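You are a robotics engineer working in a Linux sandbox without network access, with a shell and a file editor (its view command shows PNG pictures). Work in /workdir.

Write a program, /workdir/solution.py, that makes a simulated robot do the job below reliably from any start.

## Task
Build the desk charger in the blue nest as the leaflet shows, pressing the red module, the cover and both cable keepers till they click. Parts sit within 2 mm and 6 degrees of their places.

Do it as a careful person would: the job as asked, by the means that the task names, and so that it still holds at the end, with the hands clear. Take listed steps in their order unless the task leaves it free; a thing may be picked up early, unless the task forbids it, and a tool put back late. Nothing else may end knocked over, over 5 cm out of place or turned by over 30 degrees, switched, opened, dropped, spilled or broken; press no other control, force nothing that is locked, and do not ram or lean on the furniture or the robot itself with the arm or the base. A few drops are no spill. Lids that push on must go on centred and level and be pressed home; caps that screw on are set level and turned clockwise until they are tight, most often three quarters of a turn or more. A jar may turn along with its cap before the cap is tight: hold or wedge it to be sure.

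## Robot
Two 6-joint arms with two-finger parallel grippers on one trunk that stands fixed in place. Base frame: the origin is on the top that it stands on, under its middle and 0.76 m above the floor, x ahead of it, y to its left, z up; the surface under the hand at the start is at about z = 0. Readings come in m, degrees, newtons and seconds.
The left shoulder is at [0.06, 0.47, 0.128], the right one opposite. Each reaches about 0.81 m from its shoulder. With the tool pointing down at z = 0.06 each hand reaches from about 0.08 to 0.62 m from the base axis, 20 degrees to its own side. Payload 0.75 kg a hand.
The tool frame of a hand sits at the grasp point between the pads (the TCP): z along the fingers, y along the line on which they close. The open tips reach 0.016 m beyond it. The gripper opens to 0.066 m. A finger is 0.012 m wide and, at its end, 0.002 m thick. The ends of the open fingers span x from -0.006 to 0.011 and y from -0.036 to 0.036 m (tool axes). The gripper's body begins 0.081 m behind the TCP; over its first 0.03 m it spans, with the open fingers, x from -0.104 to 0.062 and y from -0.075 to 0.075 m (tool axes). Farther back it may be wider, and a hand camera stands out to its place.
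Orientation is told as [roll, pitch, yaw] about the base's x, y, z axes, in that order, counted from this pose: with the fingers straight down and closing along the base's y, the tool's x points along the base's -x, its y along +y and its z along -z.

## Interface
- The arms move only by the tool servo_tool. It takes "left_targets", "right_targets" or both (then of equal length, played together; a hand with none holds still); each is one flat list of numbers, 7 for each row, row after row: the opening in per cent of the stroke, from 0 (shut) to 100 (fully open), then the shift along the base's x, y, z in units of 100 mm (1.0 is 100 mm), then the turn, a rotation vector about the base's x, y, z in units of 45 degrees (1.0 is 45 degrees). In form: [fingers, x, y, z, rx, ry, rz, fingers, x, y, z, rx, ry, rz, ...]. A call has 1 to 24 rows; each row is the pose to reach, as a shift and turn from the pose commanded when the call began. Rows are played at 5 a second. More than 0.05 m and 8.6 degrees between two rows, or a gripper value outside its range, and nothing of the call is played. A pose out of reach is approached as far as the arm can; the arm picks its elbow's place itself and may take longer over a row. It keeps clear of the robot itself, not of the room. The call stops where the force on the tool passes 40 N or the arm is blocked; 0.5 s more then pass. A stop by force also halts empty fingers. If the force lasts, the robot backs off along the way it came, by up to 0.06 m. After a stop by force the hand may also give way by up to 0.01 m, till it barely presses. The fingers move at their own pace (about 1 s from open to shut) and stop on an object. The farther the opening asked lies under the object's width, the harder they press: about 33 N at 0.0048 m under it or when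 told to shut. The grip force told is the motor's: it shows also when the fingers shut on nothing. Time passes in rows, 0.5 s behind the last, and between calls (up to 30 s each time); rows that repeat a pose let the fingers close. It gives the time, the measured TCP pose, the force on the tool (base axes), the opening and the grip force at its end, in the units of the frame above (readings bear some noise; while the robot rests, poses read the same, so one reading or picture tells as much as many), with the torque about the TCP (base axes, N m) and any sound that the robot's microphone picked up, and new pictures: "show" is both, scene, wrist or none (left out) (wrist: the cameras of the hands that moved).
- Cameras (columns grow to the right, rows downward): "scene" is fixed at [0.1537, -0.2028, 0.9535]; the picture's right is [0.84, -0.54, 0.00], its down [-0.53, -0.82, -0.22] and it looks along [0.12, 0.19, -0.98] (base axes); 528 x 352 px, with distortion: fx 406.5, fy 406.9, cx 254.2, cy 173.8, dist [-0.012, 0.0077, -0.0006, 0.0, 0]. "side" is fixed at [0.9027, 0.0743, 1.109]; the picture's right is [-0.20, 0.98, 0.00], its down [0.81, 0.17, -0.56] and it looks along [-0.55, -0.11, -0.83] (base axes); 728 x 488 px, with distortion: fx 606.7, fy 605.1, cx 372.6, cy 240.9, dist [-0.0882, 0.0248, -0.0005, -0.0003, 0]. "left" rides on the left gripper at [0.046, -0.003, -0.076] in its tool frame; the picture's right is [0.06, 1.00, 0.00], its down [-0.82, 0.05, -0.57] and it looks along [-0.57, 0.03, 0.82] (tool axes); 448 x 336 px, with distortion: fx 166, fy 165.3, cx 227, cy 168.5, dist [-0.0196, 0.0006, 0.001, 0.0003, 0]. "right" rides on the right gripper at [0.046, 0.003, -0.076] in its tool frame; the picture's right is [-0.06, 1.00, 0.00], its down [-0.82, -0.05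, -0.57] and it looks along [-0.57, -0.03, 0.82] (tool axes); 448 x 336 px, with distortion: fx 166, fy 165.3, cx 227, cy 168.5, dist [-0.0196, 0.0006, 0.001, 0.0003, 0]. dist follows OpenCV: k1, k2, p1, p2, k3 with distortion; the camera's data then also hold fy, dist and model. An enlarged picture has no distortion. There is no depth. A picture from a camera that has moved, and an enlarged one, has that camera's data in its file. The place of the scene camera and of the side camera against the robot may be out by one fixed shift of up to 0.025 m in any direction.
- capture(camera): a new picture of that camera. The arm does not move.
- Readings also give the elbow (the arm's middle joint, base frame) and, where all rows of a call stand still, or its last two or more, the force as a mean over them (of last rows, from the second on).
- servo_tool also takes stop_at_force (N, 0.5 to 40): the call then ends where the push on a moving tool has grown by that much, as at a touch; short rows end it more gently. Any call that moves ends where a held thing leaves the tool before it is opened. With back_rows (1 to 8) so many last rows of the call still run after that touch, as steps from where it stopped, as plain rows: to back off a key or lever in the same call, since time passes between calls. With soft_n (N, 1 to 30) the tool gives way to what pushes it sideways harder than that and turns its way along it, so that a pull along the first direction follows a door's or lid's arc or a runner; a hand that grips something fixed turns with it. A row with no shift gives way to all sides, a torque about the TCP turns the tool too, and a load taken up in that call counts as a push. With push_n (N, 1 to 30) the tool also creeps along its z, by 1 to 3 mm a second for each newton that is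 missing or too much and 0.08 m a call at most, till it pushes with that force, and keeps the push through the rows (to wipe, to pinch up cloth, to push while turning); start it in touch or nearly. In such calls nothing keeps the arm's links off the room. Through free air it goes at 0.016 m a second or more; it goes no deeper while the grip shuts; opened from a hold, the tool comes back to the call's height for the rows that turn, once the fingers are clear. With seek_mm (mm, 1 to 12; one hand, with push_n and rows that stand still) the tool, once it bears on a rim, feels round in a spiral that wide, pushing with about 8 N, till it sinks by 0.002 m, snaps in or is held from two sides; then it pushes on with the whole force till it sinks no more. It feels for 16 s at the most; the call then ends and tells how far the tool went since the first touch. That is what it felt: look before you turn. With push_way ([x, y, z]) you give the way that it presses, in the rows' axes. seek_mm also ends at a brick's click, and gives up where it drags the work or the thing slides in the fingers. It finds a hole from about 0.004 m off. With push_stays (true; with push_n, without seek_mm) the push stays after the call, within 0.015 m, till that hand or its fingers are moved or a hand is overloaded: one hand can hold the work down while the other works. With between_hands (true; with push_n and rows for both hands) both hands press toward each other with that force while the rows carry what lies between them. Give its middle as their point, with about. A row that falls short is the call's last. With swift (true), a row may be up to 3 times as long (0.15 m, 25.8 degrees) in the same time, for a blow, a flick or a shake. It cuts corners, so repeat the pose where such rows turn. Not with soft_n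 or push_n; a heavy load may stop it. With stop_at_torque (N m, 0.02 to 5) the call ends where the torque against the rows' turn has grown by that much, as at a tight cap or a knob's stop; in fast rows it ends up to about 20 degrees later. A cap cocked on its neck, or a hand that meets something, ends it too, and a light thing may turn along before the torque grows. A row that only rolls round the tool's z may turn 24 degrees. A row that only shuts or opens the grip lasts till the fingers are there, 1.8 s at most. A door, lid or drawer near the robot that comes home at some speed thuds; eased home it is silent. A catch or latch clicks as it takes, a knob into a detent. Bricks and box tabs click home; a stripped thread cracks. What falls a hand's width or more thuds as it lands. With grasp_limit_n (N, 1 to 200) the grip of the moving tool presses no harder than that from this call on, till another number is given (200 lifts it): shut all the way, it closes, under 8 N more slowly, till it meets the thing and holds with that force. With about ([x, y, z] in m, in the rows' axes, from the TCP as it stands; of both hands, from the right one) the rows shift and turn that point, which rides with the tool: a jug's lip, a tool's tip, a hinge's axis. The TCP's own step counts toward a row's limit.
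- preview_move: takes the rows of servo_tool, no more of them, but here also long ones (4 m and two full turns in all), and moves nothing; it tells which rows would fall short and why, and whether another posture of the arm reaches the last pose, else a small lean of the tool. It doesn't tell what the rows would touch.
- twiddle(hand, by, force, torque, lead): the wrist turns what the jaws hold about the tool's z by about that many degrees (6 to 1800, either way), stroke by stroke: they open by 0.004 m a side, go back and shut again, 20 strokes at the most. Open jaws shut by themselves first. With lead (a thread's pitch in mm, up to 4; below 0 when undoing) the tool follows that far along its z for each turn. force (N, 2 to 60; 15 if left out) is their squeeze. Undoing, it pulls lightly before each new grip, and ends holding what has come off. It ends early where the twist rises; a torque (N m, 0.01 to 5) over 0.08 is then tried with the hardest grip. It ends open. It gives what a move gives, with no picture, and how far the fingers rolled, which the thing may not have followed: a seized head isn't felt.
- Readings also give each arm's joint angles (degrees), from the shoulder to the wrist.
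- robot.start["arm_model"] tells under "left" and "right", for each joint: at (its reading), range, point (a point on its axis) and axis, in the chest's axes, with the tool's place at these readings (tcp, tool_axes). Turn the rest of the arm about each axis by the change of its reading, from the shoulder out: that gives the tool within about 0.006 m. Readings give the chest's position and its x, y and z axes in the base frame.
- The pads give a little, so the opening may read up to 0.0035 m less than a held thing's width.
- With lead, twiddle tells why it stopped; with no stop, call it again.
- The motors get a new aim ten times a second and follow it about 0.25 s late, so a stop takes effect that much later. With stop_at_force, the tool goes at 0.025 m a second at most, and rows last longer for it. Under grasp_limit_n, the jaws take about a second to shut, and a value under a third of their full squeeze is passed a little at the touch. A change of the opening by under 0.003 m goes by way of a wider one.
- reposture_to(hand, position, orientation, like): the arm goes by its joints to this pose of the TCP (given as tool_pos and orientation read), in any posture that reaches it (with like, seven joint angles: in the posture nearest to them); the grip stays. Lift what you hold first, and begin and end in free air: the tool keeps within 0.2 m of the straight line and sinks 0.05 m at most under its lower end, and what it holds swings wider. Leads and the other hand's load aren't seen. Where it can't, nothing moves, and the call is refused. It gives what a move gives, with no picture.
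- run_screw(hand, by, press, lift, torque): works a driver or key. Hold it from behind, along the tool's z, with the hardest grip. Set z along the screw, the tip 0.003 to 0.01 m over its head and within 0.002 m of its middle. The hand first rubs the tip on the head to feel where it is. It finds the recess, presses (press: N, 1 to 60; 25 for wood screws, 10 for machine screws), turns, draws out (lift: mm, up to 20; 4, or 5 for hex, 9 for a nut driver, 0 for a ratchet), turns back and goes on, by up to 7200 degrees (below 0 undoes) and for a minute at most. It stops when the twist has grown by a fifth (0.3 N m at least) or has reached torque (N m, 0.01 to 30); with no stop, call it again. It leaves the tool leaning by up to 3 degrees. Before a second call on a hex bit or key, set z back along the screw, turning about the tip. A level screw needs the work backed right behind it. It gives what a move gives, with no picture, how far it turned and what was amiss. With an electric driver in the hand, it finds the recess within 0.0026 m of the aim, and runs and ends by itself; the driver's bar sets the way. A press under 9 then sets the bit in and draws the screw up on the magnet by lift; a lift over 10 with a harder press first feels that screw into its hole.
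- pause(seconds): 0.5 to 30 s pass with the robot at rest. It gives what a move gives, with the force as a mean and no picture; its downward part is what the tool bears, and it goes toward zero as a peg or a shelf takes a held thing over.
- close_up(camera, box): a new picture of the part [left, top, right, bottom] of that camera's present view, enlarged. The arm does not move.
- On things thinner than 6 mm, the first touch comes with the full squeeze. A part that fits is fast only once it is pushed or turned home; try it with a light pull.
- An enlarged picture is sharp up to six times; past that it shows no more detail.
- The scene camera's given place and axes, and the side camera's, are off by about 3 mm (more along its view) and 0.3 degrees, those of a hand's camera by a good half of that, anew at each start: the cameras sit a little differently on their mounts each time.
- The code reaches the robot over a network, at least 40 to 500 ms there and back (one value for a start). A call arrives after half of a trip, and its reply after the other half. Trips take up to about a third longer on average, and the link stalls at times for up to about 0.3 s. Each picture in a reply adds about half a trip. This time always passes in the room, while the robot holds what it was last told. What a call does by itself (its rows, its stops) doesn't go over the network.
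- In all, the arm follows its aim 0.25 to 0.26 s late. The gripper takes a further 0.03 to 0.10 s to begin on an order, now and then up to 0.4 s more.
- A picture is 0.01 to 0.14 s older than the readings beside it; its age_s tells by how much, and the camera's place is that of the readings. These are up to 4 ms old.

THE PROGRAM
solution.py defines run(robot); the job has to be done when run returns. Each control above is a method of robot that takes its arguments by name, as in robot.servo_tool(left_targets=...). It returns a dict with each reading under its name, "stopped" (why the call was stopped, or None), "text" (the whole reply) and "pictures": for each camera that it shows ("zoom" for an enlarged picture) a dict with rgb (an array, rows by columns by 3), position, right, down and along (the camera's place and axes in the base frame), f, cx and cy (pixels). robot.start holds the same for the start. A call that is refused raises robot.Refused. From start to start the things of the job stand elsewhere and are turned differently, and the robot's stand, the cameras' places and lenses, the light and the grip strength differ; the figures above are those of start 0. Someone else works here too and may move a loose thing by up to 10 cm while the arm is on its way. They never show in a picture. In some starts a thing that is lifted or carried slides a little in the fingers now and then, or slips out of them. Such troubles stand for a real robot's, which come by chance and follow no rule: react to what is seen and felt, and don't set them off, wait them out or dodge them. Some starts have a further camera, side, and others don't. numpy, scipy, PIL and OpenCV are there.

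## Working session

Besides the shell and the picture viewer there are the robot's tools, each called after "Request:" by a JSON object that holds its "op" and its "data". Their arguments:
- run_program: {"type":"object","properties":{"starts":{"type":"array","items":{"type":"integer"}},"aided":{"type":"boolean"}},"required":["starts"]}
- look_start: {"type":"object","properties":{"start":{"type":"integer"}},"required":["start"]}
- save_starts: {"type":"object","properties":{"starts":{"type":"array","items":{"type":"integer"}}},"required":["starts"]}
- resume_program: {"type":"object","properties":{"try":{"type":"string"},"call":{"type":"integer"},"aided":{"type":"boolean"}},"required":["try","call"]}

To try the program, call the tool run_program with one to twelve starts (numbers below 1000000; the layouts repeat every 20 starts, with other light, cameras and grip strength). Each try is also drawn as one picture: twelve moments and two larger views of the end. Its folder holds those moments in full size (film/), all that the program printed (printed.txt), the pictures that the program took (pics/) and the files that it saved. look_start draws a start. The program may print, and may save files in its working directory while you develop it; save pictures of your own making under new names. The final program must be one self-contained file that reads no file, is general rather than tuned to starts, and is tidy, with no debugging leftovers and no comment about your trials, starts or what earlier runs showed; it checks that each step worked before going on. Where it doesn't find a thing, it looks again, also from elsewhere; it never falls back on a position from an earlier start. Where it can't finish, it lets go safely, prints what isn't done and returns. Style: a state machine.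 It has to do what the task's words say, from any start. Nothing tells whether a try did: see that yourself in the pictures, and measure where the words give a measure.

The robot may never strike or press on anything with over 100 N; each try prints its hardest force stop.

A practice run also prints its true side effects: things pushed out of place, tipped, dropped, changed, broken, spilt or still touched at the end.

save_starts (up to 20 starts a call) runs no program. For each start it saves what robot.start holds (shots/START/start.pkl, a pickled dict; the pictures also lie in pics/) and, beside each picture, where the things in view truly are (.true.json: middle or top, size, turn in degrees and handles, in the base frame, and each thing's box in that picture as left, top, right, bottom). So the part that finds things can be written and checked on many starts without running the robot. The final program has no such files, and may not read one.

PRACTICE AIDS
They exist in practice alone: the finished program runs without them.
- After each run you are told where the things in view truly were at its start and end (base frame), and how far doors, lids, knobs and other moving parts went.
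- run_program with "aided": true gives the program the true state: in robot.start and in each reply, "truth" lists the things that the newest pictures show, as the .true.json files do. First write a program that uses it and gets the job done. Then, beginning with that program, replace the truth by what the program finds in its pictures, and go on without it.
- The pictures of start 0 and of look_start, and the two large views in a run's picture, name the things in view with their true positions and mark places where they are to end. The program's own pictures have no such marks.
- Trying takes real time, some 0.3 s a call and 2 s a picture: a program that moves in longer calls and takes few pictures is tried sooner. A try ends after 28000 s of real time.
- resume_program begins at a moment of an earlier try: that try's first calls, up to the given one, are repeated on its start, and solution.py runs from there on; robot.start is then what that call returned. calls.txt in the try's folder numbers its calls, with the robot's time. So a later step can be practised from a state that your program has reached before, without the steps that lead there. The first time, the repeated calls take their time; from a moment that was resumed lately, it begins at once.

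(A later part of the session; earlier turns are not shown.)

Request:
{"op": "run_program", "data": {"starts": [1018,1021,1024,1025,1026,1027,1028,1029,1030,1031,1032,1033]}}

```text
start 1018: the program ran to its end; ended at 1210 s after 601 calls; force stops 0; side effects: none; picture: runs/035_start1018/film.png
truly, at the start (base frame, m): assembly nest middle [0.18, 0.058, 0.011], turned -158.0 degrees; lower housing middle [0.457, 0.19, 0.02], turned -90.0 degrees; main board middle [0.455, -0.05, 0.022], turned -90.0 degrees; mains inlet middle [0.33, -0.009, 0.023], turned 152.0 degrees; blue port block middle [0.389, 0.273, 0.009], turned 22.0 degrees; orange port block middle [0.285, -0.119, 0.009], turned -33.0 degrees; cooling block middle [0.517, 0.014, 0.005], turned 29.0 degrees; light guide middle [0.38, 0.126, 0.026], turned -92.0 degrees; control module middle [0.242, -0.059, 0.003], turned -71.0 degrees; top cover middle [0.457, 0.062, 0.018], turned -90.0 degrees; cable keeper middle [0.191, 0.199, 0.008], turned -45.0 degrees; cable keeper middle [0.287, -0.168, 0.008], turned -11.0 degrees; kit tray middle [0.395, 0.078, 0.006], turned -90.0 degrees; closing jig middle [0.33, 0.32, 0.021], turned -90.0 degrees; screwed charger board middle [0.475, 0.32, 0.02], turned -80.0 degrees; feeder side door middle [0.445, -0.359, 0.271], turned to 0.0 degrees (shut 0.0, open 110.0)
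truly, at the end (base frame, m): assembly nest middle [0.18, 0.058, 0.011], turned -158.0 degrees; lower housing middle [0.18, 0.058, 0.026], turned 21.0 degrees; main board middle [0.18, 0.057, 0.033], turned 21.0 degrees; mains inlet middle [0.134, 0.04, 0.033], turned 22.0 degrees; blue port block middle [0.22, 0.088, 0.033], turned 21.0 degrees; orange port block middle [0.23, 0.064, 0.033], turned 21.0 degrees; cooling block middle [0.179, 0.057, 0.033], turned -159.0 degrees; light guide middle [0.203, 0.071, 0.036], turned 5.0 degrees; control module middle [0.192, 0.062, 0.035], turned -159.0 degrees; top cover middle [0.18, 0.058, 0.042], turned 22.0 degrees; cable keeper middle [0.172, 0.055, 0.057], turned 22.0 degrees; cable keeper middle [0.15, 0.046, 0.057], turned 22.0 degrees; electric screwdriver middle [0.268, -0.37, 0.02], turned -33.0 degrees
truly, parts that move: feeder side door turns from 0 (shut) to 110 (open) degrees: 0 at the start, 0 to 0 on the way, 0 at the end; counter reset button slides from 0 (shut) to 3 (open) mm: -0 at the start, -0 to -0 on the way, -0 at the end
The charger is built.
END done 11 calls 601 t=1210 real=2088 cpu=175

start 1021: the program ran to its end; ended at 927 s after 481 calls; force stops 0; side effects: none; picture: runs/035_start1021/film.png
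truly, at the start (base frame, m): assembly nest middle [0.226, -0.028, 0.011], turned -85.0 degrees; lower housing middle [0.457, 0.09, 0.02], turned -90.0 degrees; main board middle [0.455, -0.15, 0.022], turned -90.0 degrees; mains inlet middle [0.515, 0.114, 0.011], turned -129.0 degrees; blue port block middle [0.507, -0.143, 0.011], turned 176.0 degrees; orange port block middle [0.206, -0.152, 0.011], turned -100.0 degrees; cooling block middle [0.275, -0.185, 0.005], turned -129.0 degrees; light guide middle [0.19, 0.098, 0.016], turned -177.0 degrees; control module middle [0.261, 0.133, 0.003], turned 7.0 degrees; top cover middle [0.457, -0.038, 0.018], turned -90.0 degrees; cable keeper middle [0.327, 0.021, 0.02], turned 179.0 degrees; cable keeper middle [0.369, -0.129, 0.02], turned -87.0 degrees; torn foam tray middle [0.446, -0.294, 0.01], turned -105.0 degrees; closing jig middle [0.33, 0.22, 0.021], turned -90.0 degrees; feeder side door middle [0.445, -0.459, 0.271], turned to 0.0 degrees (shut 0.0, open 110.0); kit tray middle [0.395, -0.022, 0.006], turned -90.0 degrees
truly, at the end (base frame, m): assembly nest middle [0.225, -0.028, 0.011], turned -85.0 degrees; lower housing middle [0.225, -0.028, 0.026], turned -84.0 degrees; main board middle [0.225, -0.027, 0.033], turned -84.0 degrees; mains inlet middle [0.221, 0.021, 0.033], turned -84.0 degrees; blue port block middle [0.243, -0.075, 0.033], turned -85.0 degrees; orange port block middle [0.217, -0.078, 0.033], turned -85.0 degrees; cooling block middle [0.225, -0.026, 0.033], turned 97.0 degrees; light guide middle [0.233, -0.053, 0.036], turned 177.0 degrees; control module middle [0.227, -0.04, 0.035], turned 97.0 degrees; top cover middle [0.225, -0.028, 0.042], turned -85.0 degrees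; cable keeper middle [0.223, 0.004, 0.057], turned 95.0 degrees; cable keeper middle [0.225, -0.02, 0.057], turned 95.0 degrees; usb test plug middle [0.203, 0.525, 0.004], turned -90.0 degrees; charger middle [0.278, 0.433, 0.01], turned -105.0 degrees; electric screwdriver middle [0.268, -0.47, 0.02], turned -33.0 degrees; tester power button middle [0.244, 0.575, 0.027], slid to -0.0 (shut 0.0, open 0.003)
truly, parts that move: feeder side door turns from 0 (shut) to 110 (open) degrees: 0 at the start, 0 to 0 on the way, 0 at the end; tester power button slides from 0 (shut) to 3 (open) mm: -0 at the start, -0 to -0 on the way, -0 at the end
The charger is built.
END done 11 calls 481 t=927 real=1576 cpu=146

start 1024: the program ran to its end; ended at 1180 s after 517 calls; force stops 0; side effects: none; picture: runs/035_start1024/film.png
truly, at the start (base frame, m): assembly nest middle [0.184, -0.033, 0.011], turned -160.0 degrees; lower housing middle [0.457, 0.09, 0.02], turned -90.0 degrees; main board middle [0.47, -0.164, 0.023], turned -178.0 degrees; mains inlet middle [0.346, 0.147, 0.023], turned -65.0 degrees; blue port block middle [0.376, -0.173, 0.023], turned -24.0 degrees; orange port block middle [0.315, -0.219, 0.009], turned 99.0 degrees; cooling block middle [0.388, -0.055, 0.017], turned -63.0 degrees; light guide middle [0.278, 0.137, 0.016], turned 123.0 degrees; control module middle [0.225, 0.091, 0.003], turned -155.0 degrees; top cover middle [0.457, -0.038, 0.018], turned -90.0 degrees; cable keeper middle [0.232, -0.148, 0.008], turned -111.0 degrees; cable keeper middle [0.413, 0.203, 0.008], turned 65.0 degrees; closing jig middle [0.33, 0.22, 0.021], turned -90.0 degrees; screwed charger board middle [0.475, 0.22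, 0.02], turned -80.0 degrees; kit tray middle [0.395, -0.022, 0.006], turned -90.0 degrees; fitted charger board middle [0.291, 0.334, 0.01], turned -50.0 degrees
truly, at the end (base frame, m): assembly nest middle [0.184, -0.033, 0.011], turned -160.0 degrees; lower housing middle [0.184, -0.033, 0.026], turned 20.0 degrees; main board middle [0.185, -0.033, 0.033], turned 20.0 degrees; mains inlet middle [0.139, -0.05, 0.033], turned 20.0 degrees; blue port block middle [0.225, -0.004, 0.033], turned 22.0 degrees; orange port block middle [0.235, -0.028, 0.033], turned 21.0 degrees; cooling block middle [0.184, -0.033, 0.033], turned -160.0 degrees; light guide middle [0.208, -0.02, 0.036], turned -138.0 degrees; control module middle [0.197, -0.029, 0.035], turned -161.0 degrees; top cover middle [0.184, -0.033, 0.042], turned 20.0 degrees; cable keeper middle [0.177, -0.036, 0.057], turned -159.0 degrees; cable keeper middle [0.154, -0.044, 0.057], turned 20.0 degrees; usb test plug middle [0.203, 0.525, 0.004], turned -90.0 degrees; fitted charger board middle [0.267, 0.436, 0.01], turned -105.0 degrees; electric screwdriver middle [0.268, -0.47, 0.02], turned -33.0 degrees; charger middle [0.278, 0.433, 0.01], turned -105.0 degrees
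truly, parts that move: feeder side door turns from 0 (shut) to 110 (open) degrees: 0 at the start, 0 to 0 on the way, 0 at the end
The charger is built.
END done 11 calls 517 t=1179 real=2074 cpu=149

start 1025: the program ran to its end; ended at 914 s after 487 calls; force stops 0; side effects: none; picture: runs/035_start1025/film.png
truly, at the start (base frame, m): assembly nest middle [0.188, -0.106, 0.011], turned -112.0 degrees; lower housing middle [0.446, -0.02, 0.022], turned -16.0 degrees; main board middle [0.455, -0.25, 0.022], turned -90.0 degrees; mains inlet middle [0.414, 0.086, 0.011], turned -151.0 degrees; blue port block middle [0.262, -0.266, 0.011], turned 136.0 degrees; orange port block middle [0.521, -0.161, 0.011], turned 145.0 degrees; cooling block middle [0.385, -0.157, 0.017], turned -18.0 degrees; light guide middle [0.22, 0.042, 0.016], turned -46.0 degrees; control module middle [0.27, -0.08, 0.003], turned -12.0 degrees; top cover middle [0.457, -0.138, 0.018], turned -90.0 degrees; cable keeper middle [0.534, 0.102, 0.008], turned 161.0 degrees; cable keeper middle [0.266, -0.375, 0.008], turned 106.0 degrees; closing jig middle [0.33, 0.12, 0.021], turned -90.0 degrees; screwed charger board middle [0.475, 0.12, 0.02], turned -80.0 degrees; kit tray middle [0.395, -0.122, 0.006], turned -90.0 degrees; fitted charger board middle [0.291, 0.234, 0.01], turned -50.0 degrees
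truly, at the end (base frame, m): assembly nest middle [0.188, -0.106, 0.011], turned -112.0 degrees; lower housing middle [0.187, -0.106, 0.026], turned 68.0 degrees; main board middle [0.188, -0.106, 0.033], turned 68.0 degrees; mains inlet middle [0.169, -0.151, 0.033], turned 68.0 degrees; blue port block middle [0.194, -0.056, 0.033], turned 68.0 degrees; orange port block middle [0.218, -0.066, 0.033], turned 68.0 degrees; cooling block middle [0.187, -0.107, 0.033], turned -113.0 degrees; light guide middle [0.194, -0.079, 0.036], turned -66.0 degrees; control module middle [0.193, -0.094, 0.035], turned -113.0 degrees; top cover middle [0.187, -0.106, 0.042], turned 68.0 degrees; cable keeper middle [0.176, -0.136, 0.057], turned 68.0 degrees; cable keeper middle [0.184, -0.113, 0.057], turned -112.0 degrees; usb test plug middle [0.203, 0.425, 0.004], turned -90.0 degrees; tester power button middle [0.244, 0.475, 0.027], slid to -0.0 (shut 0.0, open 0.003); test button middle [0.244, 0.522, 0.027], slid to -0.0 (shut 0.0, open 0.003); fitted charger board middle [0.267, 0.336, 0.01], turned -105.0 degrees
truly, parts that move: feeder side door turns from 0 (shut) to 110 (open) degrees: 0 at the start, 0 to 0 on the way, 0 at the end; tester power button slides from 0 (shut) to 3 (open) mm: -0 at the start, -0 to -0 on the way, -0 at the end; test button slides from 0 (shut) to 3 (open) mm: -0 at the start, -0 to -0 on the way, -0 at the end
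The charger is built.
END done 11 calls 487 t=914 real=1698 cpu=138

start 1026: the program ran to its end; ended at 843 s after 471 calls; force stops 0; side effects: none; picture: runs/035_start1026/film.png
truly, at the start (base frame, m): assembly nest middle [0.188, 0.125, 0.011], turned 29.0 degrees; lower housing middle [0.442, 0.213, 0.022], turned 48.0 degrees; main board middle [0.427, -0.034, 0.023], turned -3.0 degrees; mains inlet middle [0.332, 0.147, 0.023], turned 129.0 degrees; blue port block middle [0.296, 0.016, 0.023], turned -15.0 degrees; orange port block middle [0.52, 0.098, 0.011], turned 177.0 degrees; cooling block middle [0.265, -0.06, 0.005], turned -172.0 degrees; light guide middle [0.528, 0.187, 0.016], turned -79.0 degrees; control module middle [0.27, 0.237, 0.003], turned 180.0 degrees; top cover middle [0.457, 0.062, 0.018], turned -90.0 degrees; cable keeper middle [0.52, -0.006, 0.008], turned -153.0 degrees; cable keeper middle [0.397, 0.068, 0.02], turned 58.0 degrees; kit tray middle [0.395, 0.078, 0.006], turned -90.0 degrees; torn foam tray middle [0.446, -0.194, 0.01], turned -105.0 degrees; feeder side door middle [0.445, -0.359, 0.271], turned to 0.0 degrees (shut 0.0, open 110.0); closing jig middle [0.33, 0.32, 0.021], turned -90.0 degrees
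truly, at the end (base frame, m): assembly nest middle [0.188, 0.125, 0.011], turned 29.0 degrees; lower housing middle [0.188, 0.125, 0.026], turned 30.0 degrees; main board middle [0.188, 0.124, 0.033], turned 30.0 degrees; mains inlet middle [0.145, 0.101, 0.033], turned 29.0 degrees; blue port block middle [0.224, 0.16, 0.033], turned 29.0 degrees; orange port block middle [0.237, 0.137, 0.033], turned 29.0 degrees; cooling block middle [0.187, 0.124, 0.033], turned -150.0 degrees; light guide middle [0.209, 0.141, 0.036], turned 34.0 degrees; control module middle [0.199, 0.131, 0.035], turned -151.0 degrees; top cover middle [0.188, 0.125, 0.042], turned 29.0 degrees; cable keeper middle [0.181, 0.121, 0.057], turned 29.0 degrees; cable keeper middle [0.16, 0.109, 0.057], turned 29.0 degrees; electric screwdriver middle [0.268, -0.37, 0.02], turned -33.0 degrees; fitted charger board middle [0.291, 0.434, 0.01], turned -50.0 degrees; usb test plug middle [0.203, 0.625, 0.004], turned -90.0 degrees; fitted charger board middle [0.267, 0.536, 0.01], turned -105.0 degrees
truly, parts that move: feeder side door turns from 0 (shut) to 110 (open) degrees: 0 at the start, 0 to 0 on the way, 0 at the end; direction switch slides from 0 (shut) to 12 (open) mm: 0 at the start, 0 to 0 on the way, 0 at the end
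lower housing: it is no longer where it was seen
top cover: the left hand was stopped on its way
The charger is built.
END done 11 calls 471 t=843 real=1522 cpu=140

start 1027: the program ran to its end; ended at 1055 s after 470 calls; force stops 0; side effects: none; picture: runs/035_start1027/film.png
truly, at the start (base frame, m): assembly nest middle [0.179, -0.134, 0.011], turned 105.0 degrees; lower housing middle [0.457, 0.04, 0.02], turned -90.0 degrees; main board middle [0.308, -0.26, 0.02], turned -28.0 degrees; mains inlet middle [0.222, 0.046, 0.011], turned -92.0 degrees; blue port block middle [0.345, -0.148, 0.023], turned -165.0 degrees; orange port block middle [0.346, -0.082, 0.023], turned -73.0 degrees; cooling block middle [0.506, -0.225, 0.012], turned 180.0 degrees; light guide middle [0.177, 0.031, 0.016], turned 112.0 degrees; control module middle [0.325, 0.048, 0.018], turned -90.0 degrees; top cover middle [0.457, -0.088, 0.018], turned -90.0 degrees; cable keeper middle [0.275, 0.092, 0.008], turned 34.0 degrees; cable keeper middle [0.469, -0.186, 0.019], turned -88.0 degrees; feeder side door middle [0.445, -0.509, 0.271], turned to 0.0 degrees (shut 0.0, open 110.0); kit tray middle [0.395, -0.072, 0.006], turned -90.0 degrees; torn foam tray middle [0.446, -0.344, 0.01], turned -105.0 degrees; closing jig middle [0.33, 0.17, 0.021], turned -90.0 degrees
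truly, at the end (base frame, m): assembly nest middle [0.179, -0.134, 0.011], turned 104.0 degrees; lower housing middle [0.179, -0.133, 0.026], turned -76.0 degrees; main board middle [0.179, -0.134, 0.033], turned -76.0 degrees; mains inlet middle [0.167, -0.086, 0.033], turned -75.0 degrees; blue port block middle [0.204, -0.177, 0.033], turned -75.0 degrees; orange port block middle [0.179, -0.184, 0.033], turned -75.0 degrees; cooling block middle [0.179, -0.132, 0.033], turned -76.0 degrees; light guide middle [0.189, -0.159, 0.036], turned 77.0 degrees; control module middle [0.182, -0.146, 0.035], turned -75.0 degrees; top cover middle [0.179, -0.133, 0.042], turned -75.0 degrees; cable keeper middle [0.177, -0.126, 0.057], turned -75.0 degrees; cable keeper middle [0.171, -0.102, 0.057], turned 105.0 degrees; usb test plug middle [0.203, 0.475, 0.004], turned -90.0 degrees; fitted charger board middle [0.267, 0.386, 0.01], turned -105.0 degrees; tester power button middle [0.244, 0.525, 0.027], slid to -0.0 (shut 0.0, open 0.003); charger middle [0.278, 0.383, 0.01], turned -105.0 degrees
truly, parts that move: feeder side door turns from 0 (shut) to 110 (open) degrees: 0 at the start, 0 to 0 on the way, 0 at the end; tester power button slides from 0 (shut) to 3 (open) mm: -0 at the start, -0 to -0 on the way, -0 at the end
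The charger is built.
END done 11 calls 470 t=1055 real=1772 cpu=130

start 1028: the program ran to its end; ended at 998 s after 487 calls; force stops 0; side effects: none; picture: runs/035_start1028/film.png
truly, at the start (base frame, m): assembly nest middle [0.186, 0.089, 0.011], turned 20.0 degrees; lower housing middle [0.472, 0.19, 0.022], turned 1.0 degrees; main board middle [0.364, 0.127, 0.023], turned 177.0 degrees; mains inlet middle [0.348, 0.232, 0.023], turned -118.0 degrees; blue port block middle [0.354, -0.027, 0.023], turned 78.0 degrees; orange port block middle [0.519, -0.021, 0.011], turned -155.0 degrees; cooling block middle [0.199, -0.157, 0.005], turned -64.0 degrees; light guide middle [0.272, -0.006, 0.006], turned 90.0 degrees; control module middle [0.436, 0.272, 0.003], turned -164.0 degrees; top cover middle [0.457, 0.062, 0.018], turned -90.0 degrees; cable keeper middle [0.264, 0.221, 0.008], turned -68.0 degrees; cable keeper middle [0.379, -0.064, 0.02], turned 71.0 degrees; closing jig middle [0.33, 0.32, 0.021], turned -90.0 degrees; kit tray middle [0.395, 0.078, 0.006], turned -90.0 degrees; screwed charger board middle [0.475, 0.32, 0.02], turned -80.0 degrees; fitted charger board middle [0.291, 0.434, 0.01], turned -50.0 degrees
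truly, at the end (base frame, m): assembly nest middle [0.186, 0.089, 0.011], turned 20.0 degrees; lower housing middle [0.186, 0.088, 0.026], turned 21.0 degrees; main board middle [0.185, 0.088, 0.033], turned 21.0 degrees; mains inlet middle [0.14, 0.072, 0.033], turned 20.0 degrees; blue port block middle [0.227, 0.117, 0.033], turned 20.0 degrees; orange port block middle [0.236, 0.093, 0.033], turned 20.0 degrees; cooling block middle [0.185, 0.088, 0.033], turned -159.0 degrees; light guide middle [0.209, 0.102, 0.036], turned -13.0 degrees; control module middle [0.198, 0.093, 0.035], turned -159.0 degrees; top cover middle [0.186, 0.088, 0.042], turned 20.0 degrees; cable keeper middle [0.178, 0.086, 0.057], turned 20.0 degrees; cable keeper middle [0.156, 0.078, 0.057], turned 20.0 degrees; electric screwdriver middle [0.268, -0.37, 0.02], turned -33.0 degrees; fitted charger board middle [0.291, 0.434, 0.01], turned -50.0 degrees; usb test plug middle [0.203, 0.625, 0.004], turned -90.0 degrees; fitted charger board middle [0.267, 0.536, 0.01], turned -105.0 degrees
truly, parts that move: feeder side door turns from 0 (shut) to 110 (open) degrees: 0 at the start, 0 to 0 on the way, 0 at the end; direction switch slides from 0 (shut) to 12 (open) mm: 0 at the start, 0 to 0 on the way, 0 at the end
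The charger is built.
END done 11 calls 487 t=998 real=1836 cpu=138

start 1029: the program ran to its end; ended at 939 s after 474 calls; force stops 0; side effects: none; picture: runs/035_start1029/film.png
truly, at the start (base frame, m): assembly nest middle [0.182, 0.048, 0.011], turned -84.0 degrees; lower housing middle [0.457, 0.19, 0.02], turned -90.0 degrees; main board middle [0.455, -0.05, 0.022], turned -90.0 degrees; mains inlet middle [0.515, -0.073, 0.011], turned -63.0 degrees; blue port block middle [0.34, 0.096, 0.023], turned -159.0 degrees; orange port block middle [0.376, 0.138, 0.023], turned -13.0 degrees; cooling block middle [0.379, -0.042, 0.021], turned -90.0 degrees; light guide middle [0.194, 0.237, 0.016], turned -78.0 degrees; control module middle [0.409, 0.303, 0.003], turned -143.0 degrees; top cover middle [0.457, 0.062, 0.018], turned -90.0 degrees; cable keeper middle [0.237, 0.316, 0.008], turned 63.0 degrees; cable keeper middle [0.343, -0.077, 0.02], turned -147.0 degrees; kit tray middle [0.395, 0.078, 0.006], turned -90.0 degrees; feeder side door middle [0.445, -0.359, 0.271], turned to 0.0 degrees (shut 0.0, open 110.0); closing jig middle [0.33, 0.32, 0.021], turned -90.0 degrees; torn foam tray middle [0.446, -0.194, 0.01], turned -105.0 degrees
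truly, at the end (base frame, m): assembly nest middle [0.155, 0.082, 0.011], turned -85.0 degrees; lower housing middle [0.155, 0.082, 0.026], turned -85.0 degrees; main board middle [0.156, 0.082, 0.033], turned -84.0 degrees; mains inlet middle [0.151, 0.13, 0.033], turned -85.0 degrees; blue port block middle [0.173, 0.034, 0.033], turned -85.0 degrees; orange port block middle [0.147, 0.032, 0.033], turned -84.0 degrees; cooling block middle [0.155, 0.083, 0.033], turned 95.0 degrees; light guide middle [0.162, 0.056, 0.036], turned 101.0 degrees; control module middle [0.157, 0.069, 0.035], turned 95.0 degrees; top cover middle [0.155, 0.082, 0.042], turned -84.0 degrees; cable keeper middle [0.155, 0.09, 0.057], turned 95.0 degrees; cable keeper middle [0.152, 0.113, 0.057], turned -85.0 degrees; electric screwdriver middle [0.268, -0.37, 0.02], turned -33.0 degrees
truly, parts that move: feeder side door turns from 0 (shut) to 110 (open) degrees: 0 at the start, 0 to 0 on the way, 0 at the end; direction switch slides from 0 (shut) to 12 (open) mm: 0 at the start, 0 to 0 on the way, 0 at the end
The charger is built.
END done 11 calls 474 t=939 real=1696 cpu=139

start 1030: the program ran to its end; ended at 1077 s after 496 calls; force stops 0; side effects: none; picture: runs/035_start1030/film.png
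truly, at the start (base frame, m): assembly nest middle [0.188, -0.068, 0.011], turned -63.0 degrees; lower housing middle [0.457, 0.04, 0.02], turned -90.0 degrees; main board middle [0.426, -0.2, 0.023], turned 38.0 degrees; mains inlet middle [0.345, 0.005, 0.023], turned 60.0 degrees; blue port block middle [0.295, -0.269, 0.011], turned -133.0 degrees; orange port block middle [0.23, 0.087, 0.011], turned -11.0 degrees; cooling block middle [0.522, -0.214, 0.005], turned 166.0 degrees; light guide middle [0.307, -0.314, 0.016], turned -9.0 degrees; control module middle [0.523, -0.171, 0.003], turned 158.0 degrees; top cover middle [0.457, -0.088, 0.018], turned -90.0 degrees; cable keeper middle [0.282, -0.193, 0.007], turned -148.0 degrees; cable keeper middle [0.268, 0.072, 0.008], turned 142.0 degrees; closing jig middle [0.33, 0.17, 0.021], turned -90.0 degrees; kit tray middle [0.395, -0.072, 0.006], turned -90.0 degrees; screwed charger board middle [0.475, 0.17, 0.02], turned -80.0 degrees; feeder side door middle [0.445, -0.509, 0.271], turned to 0.0 degrees (shut 0.0, open 110.0)
truly, at the end (base frame, m): assembly nest middle [0.188, -0.068, 0.011], turned -63.0 degrees; lower housing middle [0.188, -0.068, 0.026], turned -63.0 degrees; main board middle [0.188, -0.068, 0.033], turned -63.0 degrees; mains inlet middle [0.167, -0.024, 0.033], turned -64.0 degrees; blue port block middle [0.222, -0.106, 0.033], turned -64.0 degrees; orange port block middle [0.198, -0.117, 0.033], turned -64.0 degrees; cooling block middle [0.188, -0.067, 0.033], turned 117.0 degrees; light guide middle [0.204, -0.09, 0.036], turned 130.0 degrees; control module middle [0.194, -0.08, 0.035], turned 117.0 degrees; top cover middle [0.188, -0.068, 0.042], turned -64.0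 degrees; cable keeper middle [0.174, -0.039, 0.057], turned 116.0 degrees; cable keeper middle [0.185, -0.06, 0.057], turned -64.0 degrees; usb test plug middle [0.203, 0.475, 0.004], turned -90.0 degrees; fitted charger board middle [0.267, 0.386, 0.01], turned -105.0 degrees; tester power button middle [0.244, 0.525, 0.027], slid to -0.0 (shut 0.0, open 0.003); charger middle [0.278, 0.383, 0.01], turned -105.0 degrees
truly, parts that move: feeder side door turns from 0 (shut) to 110 (open) degrees: 0 at the start, 0 to 0 on the way, 0 at the end; tester power button slides from 0 (shut) to 3 (open) mm: -0 at the start, -0 to -0 on the way, -0 at the end
The charger is built.
END done 11 calls 496 t=1077 real=1858 cpu=135

start 1031: the program ran to its end; ended at 911 s after 489 calls; force stops 0; side effects: none; picture: runs/035_start1031/film.png
truly, at the start (base frame, m): assembly nest middle [0.195, 0.067, 0.011], turned 174.0 degrees; lower housing middle [0.435, 0.219, 0.022], turned 178.0 degrees; main board middle [0.455, -0.05, 0.022], turned -90.0 degrees; mains inlet middle [0.227, 0.198, 0.011], turned -109.0 degrees; blue port block middle [0.365, 0.003, 0.023], turned -26.0 degrees; orange port block middle [0.518, -0.057, 0.011], turned 20.0 degrees; cooling block middle [0.27, -0.098, 0.005], turned -150.0 degrees; light guide middle [0.269, -0.034, 0.006], turned 90.0 degrees; control module middle [0.213, 0.25, 0.003], turned -116.0 degrees; top cover middle [0.457, 0.062, 0.018], turned -90.0 degrees; cable keeper middle [0.218, -0.093, 0.008], turned 174.0 degrees; cable keeper middle [0.399, 0.114, 0.02], turned 168.0 degrees; kit tray middle [0.395, 0.078, 0.006], turned -90.0 degrees; torn foam tray middle [0.446, -0.194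, 0.01], turned -105.0 degrees; closing jig middle [0.33, 0.32, 0.021], turned -90.0 degrees; feeder side door middle [0.445, -0.359, 0.271], turned to 0.0 degrees (shut 0.0, open 110.0)
truly, at the end (base frame, m): assembly nest middle [0.195, 0.067, 0.011], turned 174.0 degrees; lower housing middle [0.195, 0.066, 0.026], turned -6.0 degrees; main board middle [0.195, 0.066, 0.033], turned -5.0 degrees; mains inlet middle [0.147, 0.071, 0.033], turned -6.0 degrees; blue port block middle [0.245, 0.074, 0.033], turned -6.0 degrees; orange port block middle [0.242, 0.048, 0.033], turned -6.0 degrees; cooling block middle [0.194, 0.066, 0.033], turned 175.0 degrees; light guide middle [0.221, 0.068, 0.036], turned 8.0 degrees; control module middle [0.208, 0.065, 0.035], turned 175.0 degrees; top cover middle [0.195, 0.066, 0.042], turned -6.0 degrees; cable keeper middle [0.187, 0.067, 0.057], turned 174.0 degrees; cable keeper middle [0.163, 0.069, 0.057], turned -6.0 degrees; electric screwdriver middle [0.268, -0.37, 0.02], turned -33.0 degrees; fitted charger board middle [0.291, 0.434, 0.01], turned -50.0 degrees
truly, parts that move: feeder side door turns from 0 (shut) to 110 (open) degrees: 0 at the start, 0 to 0 on the way, 0 at the end; direction switch slides from 0 (shut) to 12 (open) mm: 0 at the start, 0 to 0 on the way, 0 at the end
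The charger is built.
END done 11 calls 489 t=911 real=1701 cpu=133

start 1032: the program ran to its end; ended at 1016 s after 505 calls; force stops 0; side effects: none; picture: runs/035_start1032/film.png
truly, at the start (base frame, m): assembly nest middle [0.21, -0.009, 0.011], turned -96.0 degrees; lower housing middle [0.457, 0.09, 0.02], turned -90.0 degrees; main board middle [0.455, -0.15, 0.022], turned -90.0 degrees; mains inlet middle [0.371, 0.136, 0.023], turned 75.0 degrees; blue port block middle [0.512, -0.133, 0.011], turned -45.0 degrees; orange port block middle [0.24, 0.147, 0.011], turned -109.0 degrees; cooling block middle [0.213, -0.224, 0.005], turned -162.0 degrees; light guide middle [0.185, 0.116, 0.016], turned -114.0 degrees; control module middle [0.2, -0.15, 0.003], turned 127.0 degrees; top cover middle [0.457, -0.038, 0.018], turned -90.0 degrees; cable keeper middle [0.364, -0.069, 0.02], turned 180.0 degrees; cable keeper middle [0.279, -0.12, 0.007], turned -21.0 degrees; closing jig middle [0.33, 0.22, 0.021], turned -90.0 degrees; kit tray middle [0.395, -0.022, 0.006], turned -90.0 degrees; screwed charger board middle [0.475, 0.22, 0.02], turned -80.0 degrees; torn foam tray middle [0.446, -0.294, 0.01], turned -105.0 degrees
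truly, at the end (base frame, m): assembly nest middle [0.21, -0.009, 0.011], turned -96.0 degrees; lower housing middle [0.21, -0.008, 0.026], turned 84.0 degrees; main board middle [0.21, -0.009, 0.033], turned 84.0 degrees; mains inlet middle [0.205, -0.057, 0.033], turned 84.0 degrees; blue port block middle [0.203, 0.041, 0.033], turned 83.0 degrees; orange port block middle [0.229, 0.039, 0.033], turned 83.0 degrees; cooling block middle [0.21, -0.009, 0.033], turned -96.0 degrees; light guide middle [0.209, 0.018, 0.036], turned 43.0 degrees; control module middle [0.211, 0.004, 0.035], turned -97.0 degrees; top cover middle [0.21, -0.008, 0.042], turned 83.0 degrees; cable keeper middle [0.207, -0.04, 0.057], turned 83.0 degrees; cable keeper middle [0.21, -0.016, 0.057], turned -97.0 degrees; usb test plug middle [0.203, 0.525, 0.004], turned -90.0 degrees; fitted charger board middle [0.267, 0.436, 0.01], turned -105.0 degrees; electric screwdriver middle [0.268, -0.47, 0.02], turned -33.0 degrees; charger middle [0.278, 0.433, 0.01], turned -105.0 degrees
truly, parts that move: feeder side door turns from 0 (shut) to 110 (open) degrees: 0 at the start, 0 to 0 on the way, 0 at the end
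The charger is built.
END done 11 calls 505 t=1016 real=1770 cpu=133

start 1033: the program ran to its end; ended at 952 s after 475 calls; force stops 0; side effects: none; picture: runs/035_start1033/film.png
truly, at the start (base frame, m): assembly nest middle [0.23, 0.089, 0.011], turned -92.0 degrees; lower housing middle [0.457, 0.19, 0.02], turned -90.0 degrees; main board middle [0.455, -0.05, 0.022], turned -90.0 degrees; mains inlet middle [0.334, 0.084, 0.023], turned -92.0 degrees; blue port block middle [0.223, -0.059, 0.011], turned -101.0 degrees; orange port block middle [0.384, -0.014, 0.023], turned 99.0 degrees; cooling block middle [0.267, -0.07, 0.005], turned 163.0 degrees; light guide middle [0.327, -0.042, 0.024], turned 39.0 degrees; control module middle [0.269, 0.221, 0.003], turned -40.0 degrees; top cover middle [0.457, 0.062, 0.018], turned -90.0 degrees; cable keeper middle [0.319, 0.136, 0.02], turned -59.0 degrees; cable keeper middle [0.316, -0.111, 0.011], turned 151.0 degrees; closing jig middle [0.33, 0.32, 0.021], turned -90.0 degrees; torn foam tray middle [0.446, -0.194, 0.01], turned -105.0 degrees; screwed charger board middle [0.475, 0.32, 0.02], turned -80.0 degrees; kit tray middle [0.395, 0.078, 0.006], turned -90.0 degrees
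truly, at the end (base frame, m): assembly nest middle [0.23, 0.089, 0.011], turned -92.0 degrees; lower housing middle [0.23, 0.089, 0.026], turned 89.0 degrees; main board middle [0.23, 0.089, 0.033], turned 89.0 degrees; mains inlet middle [0.229, 0.04, 0.033], turned 89.0 degrees; blue port block middle [0.218, 0.138, 0.033], turned 89.0 degrees; orange port block middle [0.244, 0.138, 0.033], turned 89.0 degrees; cooling block middle [0.23, 0.088, 0.033], turned -92.0 degrees; light guide middle [0.227, 0.115, 0.036], turned -60.0 degrees; control module middle [0.231, 0.102, 0.035], turned -92.0 degrees; top cover middle [0.23, 0.089, 0.042], turned 89.0 degrees; cable keeper middle [0.23, 0.057, 0.057], turned -91.0 degrees; cable keeper middle [0.23, 0.081, 0.057], turned -91.0 degrees; electric screwdriver middle [0.268, -0.37, 0.02], turned -33.0 degrees; fitted charger board middle [0.291, 0.434, 0.01], turned -50.0 degrees; usb test plug middle [0.203, 0.625, 0.004], turned -90.0 degrees; fitted charger board middle [0.267, 0.536, 0.01], turned -105.0 degrees
truly, parts that move: feeder side door turns from 0 (shut) to 110 (open) degrees: 0 at the start, 0 to 0 on the way, 0 at the end; direction switch slides from 0 (shut) to 12 (open) mm: 0 at the start, 0 to 0 on the way, 0 at the end; air valve turns from 0 (shut) to 90 (open) degrees: 90 at the start, 90 to 90 on the way, 90 at the end
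The charger is built.
END done 11 calls 475 t=952 real=1644 cpu=125
```

```bash
cd /workdir; for d in runs/035_*; do echo "$(basename $d) snaps $(grep SOUND $d/log.txt | grep -o snap | wc -l) other $(grep SOUND $d/log.txt | grep -v snap | wc -l) stages $(grep -c ' stage ' $d/log.txt) stopped $(grep -c STOPPED $d/log.txt) NO $(grep -c ' NO ' $d/log.txt) search $(grep -c 'search t=' $d/log.txt)"; done; echo; grep -n -B22 -A28 "STOPPED" runs/035_start1026/log.txt | cut -c1-190; echo; grep -n -E "nest \[|STATE" runs/035_start1029/log.txt | head -12 | cut -c1-170
```

```text
035_start1018 snaps 4 other 0 stages 7 stopped 0 NO 7 search 0
035_start1021 snaps 4 other 0 stages 2 stopped 0 NO 6 search 1
035_start1024 snaps 4 other 0 stages 2 stopped 0 NO 9 search 1
035_start1025 snaps 4 other 0 stages 3 stopped 0 NO 17 search 0
035_start1026 snaps 4 other 0 stages 0 stopped 1 NO 8 search 0
035_start1027 snaps 4 other 0 stages 1 stopped 0 NO 12 search 0
035_start1028 snaps 4 other 0 stages 2 stopped 0 NO 12 search 0
035_start1029 snaps 4 other 0 stages 2 stopped 0 NO 9 search 0
035_start1030 snaps 4 other 0 stages 3 stopped 0 NO 6 search 0
035_start1031 snaps 4 other 0 stages 2 stopped 0 NO 11 search 0
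035_start1032 snaps 4 other 0 stages 3 stopped 0 NO 13 search 0
035_start1033 snaps 4 other 0 stages 1 stopped 0 NO 7 search 0

516-   track 0334 BLUE_PORT OK sup [0.83 0.82] inn [-0.06  0.14 -0.69  0.33  0.14  0.46] z 1.1
517-   misfit [ 0.06  0.11 -0.34 -0.23 -0.    0.03]
518-STATE 334 top cover find t=607 real=1121
519-     mv 335 l free to [421.61  81.8  113.51] miss [-0.32  2.85  0.6 ] F [ 0.1 -0.7  0.4] w 66.0
520-     mv 338 l free to [432.71  56.04 115.45] miss [-0.46  0.88  2.41] F [-1.1  1.9  0.4] w 66.0
521-   adopt 0339 COVER [457.91  65.24  18.37] yaw -89.9 tilt 5.3 sup [0.73 0.72] z [17.34 19.29]
522-   misfit [ 205.02 -186.96  -24.      2.58   -6.02 -119.49]
523-STATE 339 top cover choose t=619 real=1138
524-   plan 0.25 left w 58 final lean 5/0 tip [0.  0.  8.5] goal [187.25 126.11  34.11]
525-STATE 339 top cover pick t=619 real=1138
526-     mv 340 l free to [454.44  69.53  64.49] miss [ 0.88  1.24 -1.15] F [ 3.5 -4.3 -0.6] w 66.0
527-   track 0341 COVER OK sup [0.86 0.86] inn [-1.92  0.01 -0.16  0.42  4.75  0.18] z 7.2
528-     mv 342 l free to [453.38  70.66  47.63] miss [-1.64  2.37 -2.08] F [-3.3  4.4 -2.2] w 66.0
529-     mv 343 l free to [454.5   68.56  49.8 ] miss [-0.53  0.27  0.09] F [-1.2  3.2 -2.1] w 66.0
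530-     mv 344 l free to [455.76  68.18  33.04] miss [-0.73 -0.11 -0.74] F [-7.8  7.1 -2.2] w 66.0
531-     mv 345 l free to [456.48  66.57  35.42] miss [-0.01 -1.72  1.64] F [-1.7  0.2 -0.4] w 66.0
532-     mv 346 l free to [457.97  67.38  35.32] miss [ 1.48 -0.91  1.54] F [ 1.1 -0.4  0.4] w 66.0
533-     mv 347 l free to [455.95  68.88  34.63] miss [-0.53  0.59  0.85] F [-8.   8.7 -1.3] w 66.0
534-     mv 349 l cont to [456.29  68.66  44.72] miss [-0.16 -0.12 -1.91] F [-1.3  1.4 -2.3] w 57.6
535-     mv 350 l free to [456.56  68.81  66.4 ] miss [ 0.27  0.15 -0.32] F [ 4.8 -5.2  0.5] w 57.6
536-   track 0351 COVER OK sup [0.83 0.83] inn [-1.2  -0.13 -0.15  0.47  5.16  0.03] z 3.5
537-STATE 351 top cover carry t=636 real=1163
538:   STOPPED 352 stopped in row 20 (left hand): the held thing left the tool; the commanded pose is now the measured one
539->> top cover: the left hand was stopped on its way
540-STATE 352 top cover recover t=641 real=1172
541-     mv 353 l cont to [297.35  64.44 141.81] miss [ 6.35 -5.04  9.22] F [-0.7  0.9 -1.9] w 0.0
542-STATE 353 top cover review t=643 real=1174
543-   anchor 354 left [-0.2  -0.1   1.9   0.08  0.06  0.  ]
544-     mv 355 l free to [-112.03  366.97  202.41] miss [-2.6  -2.01  4.59] F [-1.2 -0.3  1.5] w 0.0
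545-   track top TRAY OK sup [0.79] inn [-0.21 -0.67  1.31  0.13  0.02  0.06] z 1.7
546-   nest [187.79 125.58  10.43] moved [ 0.08  0.02  0.02  0.   -0.02  0.  ]
547-   lose COVER [290.  72.  11.]
548-   enter COVER [326.  60.  20.] yaw 155 tilt 5
549-     mv 368 l free to [195.78 117.94 177.53] miss [1.63 0.01 1.67] F [-3.1  8.4 -4.3] w 65.6
550-   nest [187.79 125.54  10.44] moved [ 0.01 -0.04  0.01 -0.   -0.01 -0.  ]
551-STATE 369 top cover inspect t=659 real=1204
552-     mv 370 l free to [166.4  137.6   96.73] miss [ 1.59 -1.8   3.63] F [ 1.8 -0.1  2. ] w 65.6
553-   track 0371 NEST OK sup [0.7  0.71] inn [-2.09 -2.81 -3.97 -1.06 -0.59  0.2 ] z 7.4
554-   track 0371 BOARD OK sup [0.54] inn [-0.49 -0.16  0.45  0.03  0.08  0.06] z 1.4
555-   track 0371 HOUSING OK sup [0.58] inn [-0.06 -0.02  0.44  0.2  -0.19  0.17] z 1.5
556-   track 0371 HOUSING OK sup [0.59 0.6 ] inn [-0.09  0.34  0.72  0.8  -0.41  0.31] z 1.0
557-   misfit [-0.12  0.73  0.41  0.12  0.04 -0.01]
558-   track 0371 BOARD OK sup [0.53 0.52] inn [-0.06  0.19  0.16  0.13 -0.    0.03] z 0.8
559-   misfit [-0.4  -0.32 -0.23 -0.25  0.1   0.11]
560-   track 0371 GUIDE OK sup [0.66 0.66] inn [ 0.14 -0.18 -0.5   0.21 -0.28  0.8 ] z 0.6
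561-   misfit [-0.11  0.32  0.09  0.01 -0.19  0.75]
562-   track 0371 COOLER OK sup [0.61 0.62] inn [-0.09 -0.21 -0.09 -0.07  0.04  0.08] z 0.8
563-   misfit [-0.08 -0.2  -0.19  0.02 -0.16  0.04]
564-   track 0371 MODULE OK sup [0.58 0.59] inn [ 1.35  0.75 -0.4   2.23 -3.76  0.32] z 2.5
565-   misfit [-0.14 -0.14 -0.   -0.28  0.28 -0.29]
566-   track 0371 INLET OK sup [0.67 0.68] inn [-0.53 -0.75 -1.56  0.71  0.38 -0.12] z 1.1

5:STATE 6 lower housing survey t=13 real=17
7:   nest [189.44  52.79  10.5 ] moved [-3.44  9.39  0.01  0.   -0.    1.73]
13:   nest [160.03  85.14  10.51] moved [-29.04  33.81   0.01  -0.    -0.    -0.95]
30:STATE 28 lower housing find t=38 real=197
35:STATE 32 lower housing choose t=74 real=233
37:STATE 32 lower housing pick t=74 real=240
47:STATE 43 lower housing carry t=97 real=274
49:STATE 44 lower housing align t=101 real=280
61:STATE 52 lower housing insert t=112 real=303
73:STATE 61 lower housing check t=126 real=326
81:STATE 65 lower housing accept t=132 real=337
82:STATE 65 main board find t=132 real=337
```

```bash
cd /workdir && cat src/f_arm.py
```

```text
# ---------------------------------------------------------------- the arms

TIP = np.array([2.9, 0.0, 16.0])  # the middle between the fingertips, in the tool frame
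PAD = TIP - 4 * Z  # the point about which a held part swivels


class Trouble(Exception):
    """Something did not go as planned."""


class Link:
    """The robot's controls, and a count of the clicks that it has heard, less the catches that popped open."""

    def __init__(self, robot):
        self.robot, self.start, self.clicks = robot, robot.start, 0

    def __call__(self, control, **arguments):
        try:
            reply = getattr(self.robot, control)(**arguments)
        except self.robot.Refused as refusal:
            raise Trouble(f'the robot refused a call ({refusal})') from refusal
        heard = str(reply.get('heard'))
        self.clicks += ('snap' in heard or 'click' in heard) - ('pop' in heard)
        return reply


class Arm:
    """One arm: its kinematics, what is known of its errors, and its moves.

    The joints are the heading, the upper arm's lean, the elbow's bend, and the wrist's roll,
    pitch and roll. Goals are true poses of the tool.
    """

    UPPER, FORE, HAND, STROKE = 305.94, 300.0, 199.7, 66.0
    LOW, HIGH = np.array([-155, -84, 19, -120, 15, -167]), np.array([155, 77, 158, 120, 120, 167])
    # The error of the readings: a fixed part for each joint, two sags, and a part that changes with posture.
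    SPREAD = np.array([1.1, 0.8, 0.6, 3.0, 1.2, 3.0, 0.3, 0.3, 0.03, 0.04, 0.05, 0.1, 0.1, 0.12])
    PASSING = slice(8, 14)
    STIFFNESS = np.array([0.75, 4.6, 3.9, 0.4, 1.0, 0.2])  # N m per degree
    SAG = (0, -1.3, 0, 0, 0, 0), (0, 0, -0.6, 0, 0, 0)  # the lead that the shoulder's and the elbow's loads call for
    ROW_UNITS = 100, 100, 100, 45, 45, 45

    def __init__(self, robot, side):
        self.robot, self.side, self.sign = robot, side, 1 if side == 'right' else -1
        self.shoulder = np.array([60.0, -470.0 * self.sign, 128.1])
        self.error, self.slot, self.calibrated = np.zeros(14), None, False
        self.droop, self.friction = np.zeros(6), np.array([0.27, 0.7, 0.3, 0.1, 0.22, 0.27])
        self.take(robot.start)
        self.command, self.adrift, self.opening, self.noted = self.reading, True, self.STROKE, self.joints
        picture = robot.start['pictures'][side]
        self.mount = inv(self.reading) @ camera_pose(picture)
        self.camera = Camera(side, picture, self.mount, self)

    def forward(self, q):
        """The tool's pose for these joint angles, or for each row of them."""
        q = np.moveaxis(np.asarray(q, float), -1, 0)
        waist = spin(Z, q[0])
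        upper, fore = waist @ spin(Y, q[1]), waist @ spin(Y, q[1] + q[2])
        R = fore @ spin(Z, q[3]) @ spin(Y, q[4]) @ spin(Z, q[5])
        return pose(R, self.shoulder + upper[..., 2] * self.UPPER + fore[..., 2] * self.FORE + R[..., 2] * self.HAND)

    def inverse(self, T):
        """The joint angles for this pose of the tool, or for each of them."""
        upper, fore = self.UPPER, self.FORE
        x, y, z = np.moveaxis(T[..., :3, 3] - T[..., :3, 2] * self.HAND - self.shoulder, -1, 0)
        bend = np.arccos(np.clip((x * x + y * y + z * z - upper ** 2 - fore ** 2) / (2 * upper * fore), -1, 1))
        lean = np.arctan2(np.hypot(x, y), z) - np.arctan2(fore * np.sin(bend), upper + fore * np.cos(bend))
        heading, lean, bend = np.degrees([np.arctan2(y, x), lean, bend])
        M = np.swapaxes(spin(Z, heading) @ spin(Y, lean + bend), -1, -2) @ T[..., :3, :3]
        wrist = (np.arctan2(M[..., 1, 2], M[..., 0, 2]), np.arccos(np.clip(M[..., 2, 2], -1, 1)),
                 np.arctan2(M[..., 2, 1], -M[..., 2, 0]))
        return np.stack([heading, lean, bend, *np.degrees(wrist)], -1)

    @staticmethod
    def loads(q):
        """How hard the arm's weight pulls on the shoulder and on the elbow, about 1 at full stretch."""
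        upper, fore = np.sin(np.radians(q[..., 1])), np.sin(np.radians(q[..., 1] + q[..., 2]))
        return 0.65 * upper + 0.45 * fore, fore

    def terms(self, q):
        """The matrix that turns the error's parts into errors of the joints."""
        B = np.zeros(q.shape + (14,))
        B[..., :6] = B[..., self.PASSING] = np.eye(6)
        B[..., 1, 6], B[..., 2, 7] = self.loads(q)
        return B

    def true_pose(self, q):
        return self.forward(q + self.terms(q) @ self.error)

    @property
    def pose(self):
        return self.true_pose(self.joints)

    def aim(self, T):
        """The joint readings at which the tool truly has this pose."""
        q = self.inverse(T)
        return q - self.terms(q) @ self.error

    def fingers(self):
        return [Thing(FINGERS[s], shift(0, s * self.width / 2, 0), self) for s in SIDES]

    def slope(self):
        """How the tool's pose depends on the error's parts."""
        q = self.joints + self.terms(self.joints) @ self.error
        here = self.forward(q)
        return np.array([gap(T, here) for T in self.forward(q + 0.01 * np.eye(6))]).T * 100 @ self.terms(q)

    def correct(self, step):
        self.error = self.error + step

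    def strain(self, T):
        """A cost for coming near the joints' limits, or near the pole with the forearm; infinite if too near."""
        q, span = self.aim(T), (T[..., :3, 3] - T[..., :3, 2] * self.HAND - self.shoulder)[..., :2]
        share = np.clip(-span @ self.shoulder[:2] / (span * span).sum(-1), 0, 1)
        pole = np.linalg.norm(self.shoulder[:2] + share[..., None] * span, axis=-1, keepdims=True)
        room = np.concatenate([np.minimum(q - self.LOW, self.HIGH - q), pole - 50], -1)
        cost = (np.clip(1 - room / (10, 10, 22, 50, 12, 14, 35), 0, 1) ** 2).sum(-1)
        return np.where((room > 0).all(-1), cost, np.inf)

    def take(self, reply):
        """Takes in the readings of a reply."""
        def value(name):
            return np.array(reply[f'{self.side}_{name}'], float)

        R = Rotation.from_euler('xyz', value('orientation'), degrees=True).as_matrix() @ DOWN
        self.reading = pose(R, value('tool_pos') * 1000)
        self.joints, self.posture = self.inverse(self.reading), value('joint angles')
        self.width = float(value('grip_width')) * 1000

    def offset(self, q):
        """By how much the command has to exceed the joint readings for the arm to stay there."""
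        shoulder, elbow = map(np.multiply.outer, self.loads(q), self.SAG)
        return self.droop + shoulder + elbow

    def play(self, commands, **options):
        """Runs through commanded poses. Returns why it was stopped, or None."""
        for first in range(0, len(commands), 20):
            chunk = commands[first:first + 20]
            rows = [np.r_[100 * self.opening / self.STROKE, gap(T, self.command) / self.ROW_UNITS] for T in chunk]
            reply = self.robot('servo_tool', **{f'{self.side}_targets': np.ravel(rows).tolist()}, **options)
            self.take(reply)
            self.command = chunk[-1]
            if reply['stopped']:
                self.command, self.adrift = self.reading, True
                return reply['stopped']
        return None

    @staticmethod
    def fits_row(A, B):
        return np.linalg.norm(A[:3, 3] - B[:3, 3]) < 42 and angle(A @ inv(B)) < 8

    def levers(self):
        """The levers, in m, by which the joints push the fingertips down."""
        heights = (self.forward(self.joints + np.vstack([np.zeros(6), np.eye(6)])) @ np.r_[TIP, 1])[:, 2]
        return np.degrees(heights[0] - heights[1:]) / 1000

    def follow(self, way, free=True, force=0):
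        """Moves through joint readings, leading each joint by its friction, and learns from where it ends.

        free: nothing is to be touched. force: how hard the tool bears down meanwhile.
        """
        way = np.array(way)
        sense = np.clip(np.diff(way, axis=0, prepend=[self.joints]) / 0.02, -1, 1)
        if force:
            sense[:, 1] = 1
        leading = way + sense * self.friction
        aims = np.vstack([leading, leading[-1], way[-1]]) + self.offset(np.vstack([way, way[-1], way[-1]]))
        aims += force * self.levers() / self.STIFFNESS
        commands, last = [], self.inverse(self.command)
        for q in aims:
            for count in itertools.count(1):
                poses = self.forward(np.linspace(last, q, count + 1))
                if all(map(self.fits_row, poses, poses[1:])):
                    break
            commands += list(poses[1:])
            last = q
        if self.play(commands) and free:
            raise Trouble(f'the {self.side} hand was stopped on its way')
        miss, height = way[-1] - self.joints, self.pose[2, 3]
        self.adrift |= free and np.abs(miss).max() > 1.5
        if free and not self.adrift and (height > 60 or height < self.true_pose(way[-1])[2, 3] + 4):
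            miss = np.clip(miss, -0.5, 0.5)
            self.droop += 0.25 * miss
            self.friction = np.clip(self.friction + 0.08 * miss * sense[-1], 0.03, 1.2)

    def glide(self, goal, stride=8.0, free=True):
        """Moves the tool along a straight line, stride mm in each row."""
        start = self.pose
        step = gap(goal, start)
        count = int(max(np.linalg.norm(step[:3]) / stride, np.linalg.norm(step[3:]) / 5)) + 1
        self.follow(self.aim(np.array([nudged(start, step * k / count) for k in range(1, count + 1)])), free)

    def settle(self, goal, tolerance, tries=4):
        """Nudges the tool till it is within the tolerances along the base's axes."""
        for _ in range(tries):
            if (np.abs(gap(goal, self.pose)[:3]) < tolerance).all():
                return
            self.glide(goal)

    def bear_down(self, force):
        """Pushes straight down; the arm has to be in touch, or nearly."""
        levers = self.levers()
        lead = force * levers / self.STIFFNESS + self.friction * np.clip(levers / 0.05, -1, 1)
        aims = np.linspace(self.inverse(self.command), self.joints + self.offset(self.joints) + lead, 5)[1:]
        return self.play(list(self.forward(aims)) + [self.forward(aims[-1])])

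    def relax(self):
        """Stays where it is, without pushing."""
        self.follow([self.joints], free=False)

    def grip(self, opening, **options):
        self.opening = float(np.clip(opening, 0, self.STROKE))
        self.play([self.command] * 3, **options)

    def anchor(self):
        """Makes the commanded pose a known one again; the hand has to be in free air."""
        T = self.forward(self.joints + self.offset(self.joints))
        orientation = Rotation.from_matrix(T[:3, :3] @ DOWN).as_euler('xyz', degrees=True)
        self.take(self.robot('reposture_to', hand=self.side, position=(T[:3, 3] / 1000).tolist(),
                             orientation=orientation.tolist(), like=self.posture.tolist()))
        self.command, self.adrift = T, False

    def folded(self, heading):
        """The joints with the hand drawn in, this far round from straight ahead towards the other arm."""
        R = rot(Z * heading * self.sign)
        return self.inverse(pose(R @ DOWN, R @ (200, 0, 0) + self.shoulder * (1, 1, 0) + (0, 0, 200)))
```

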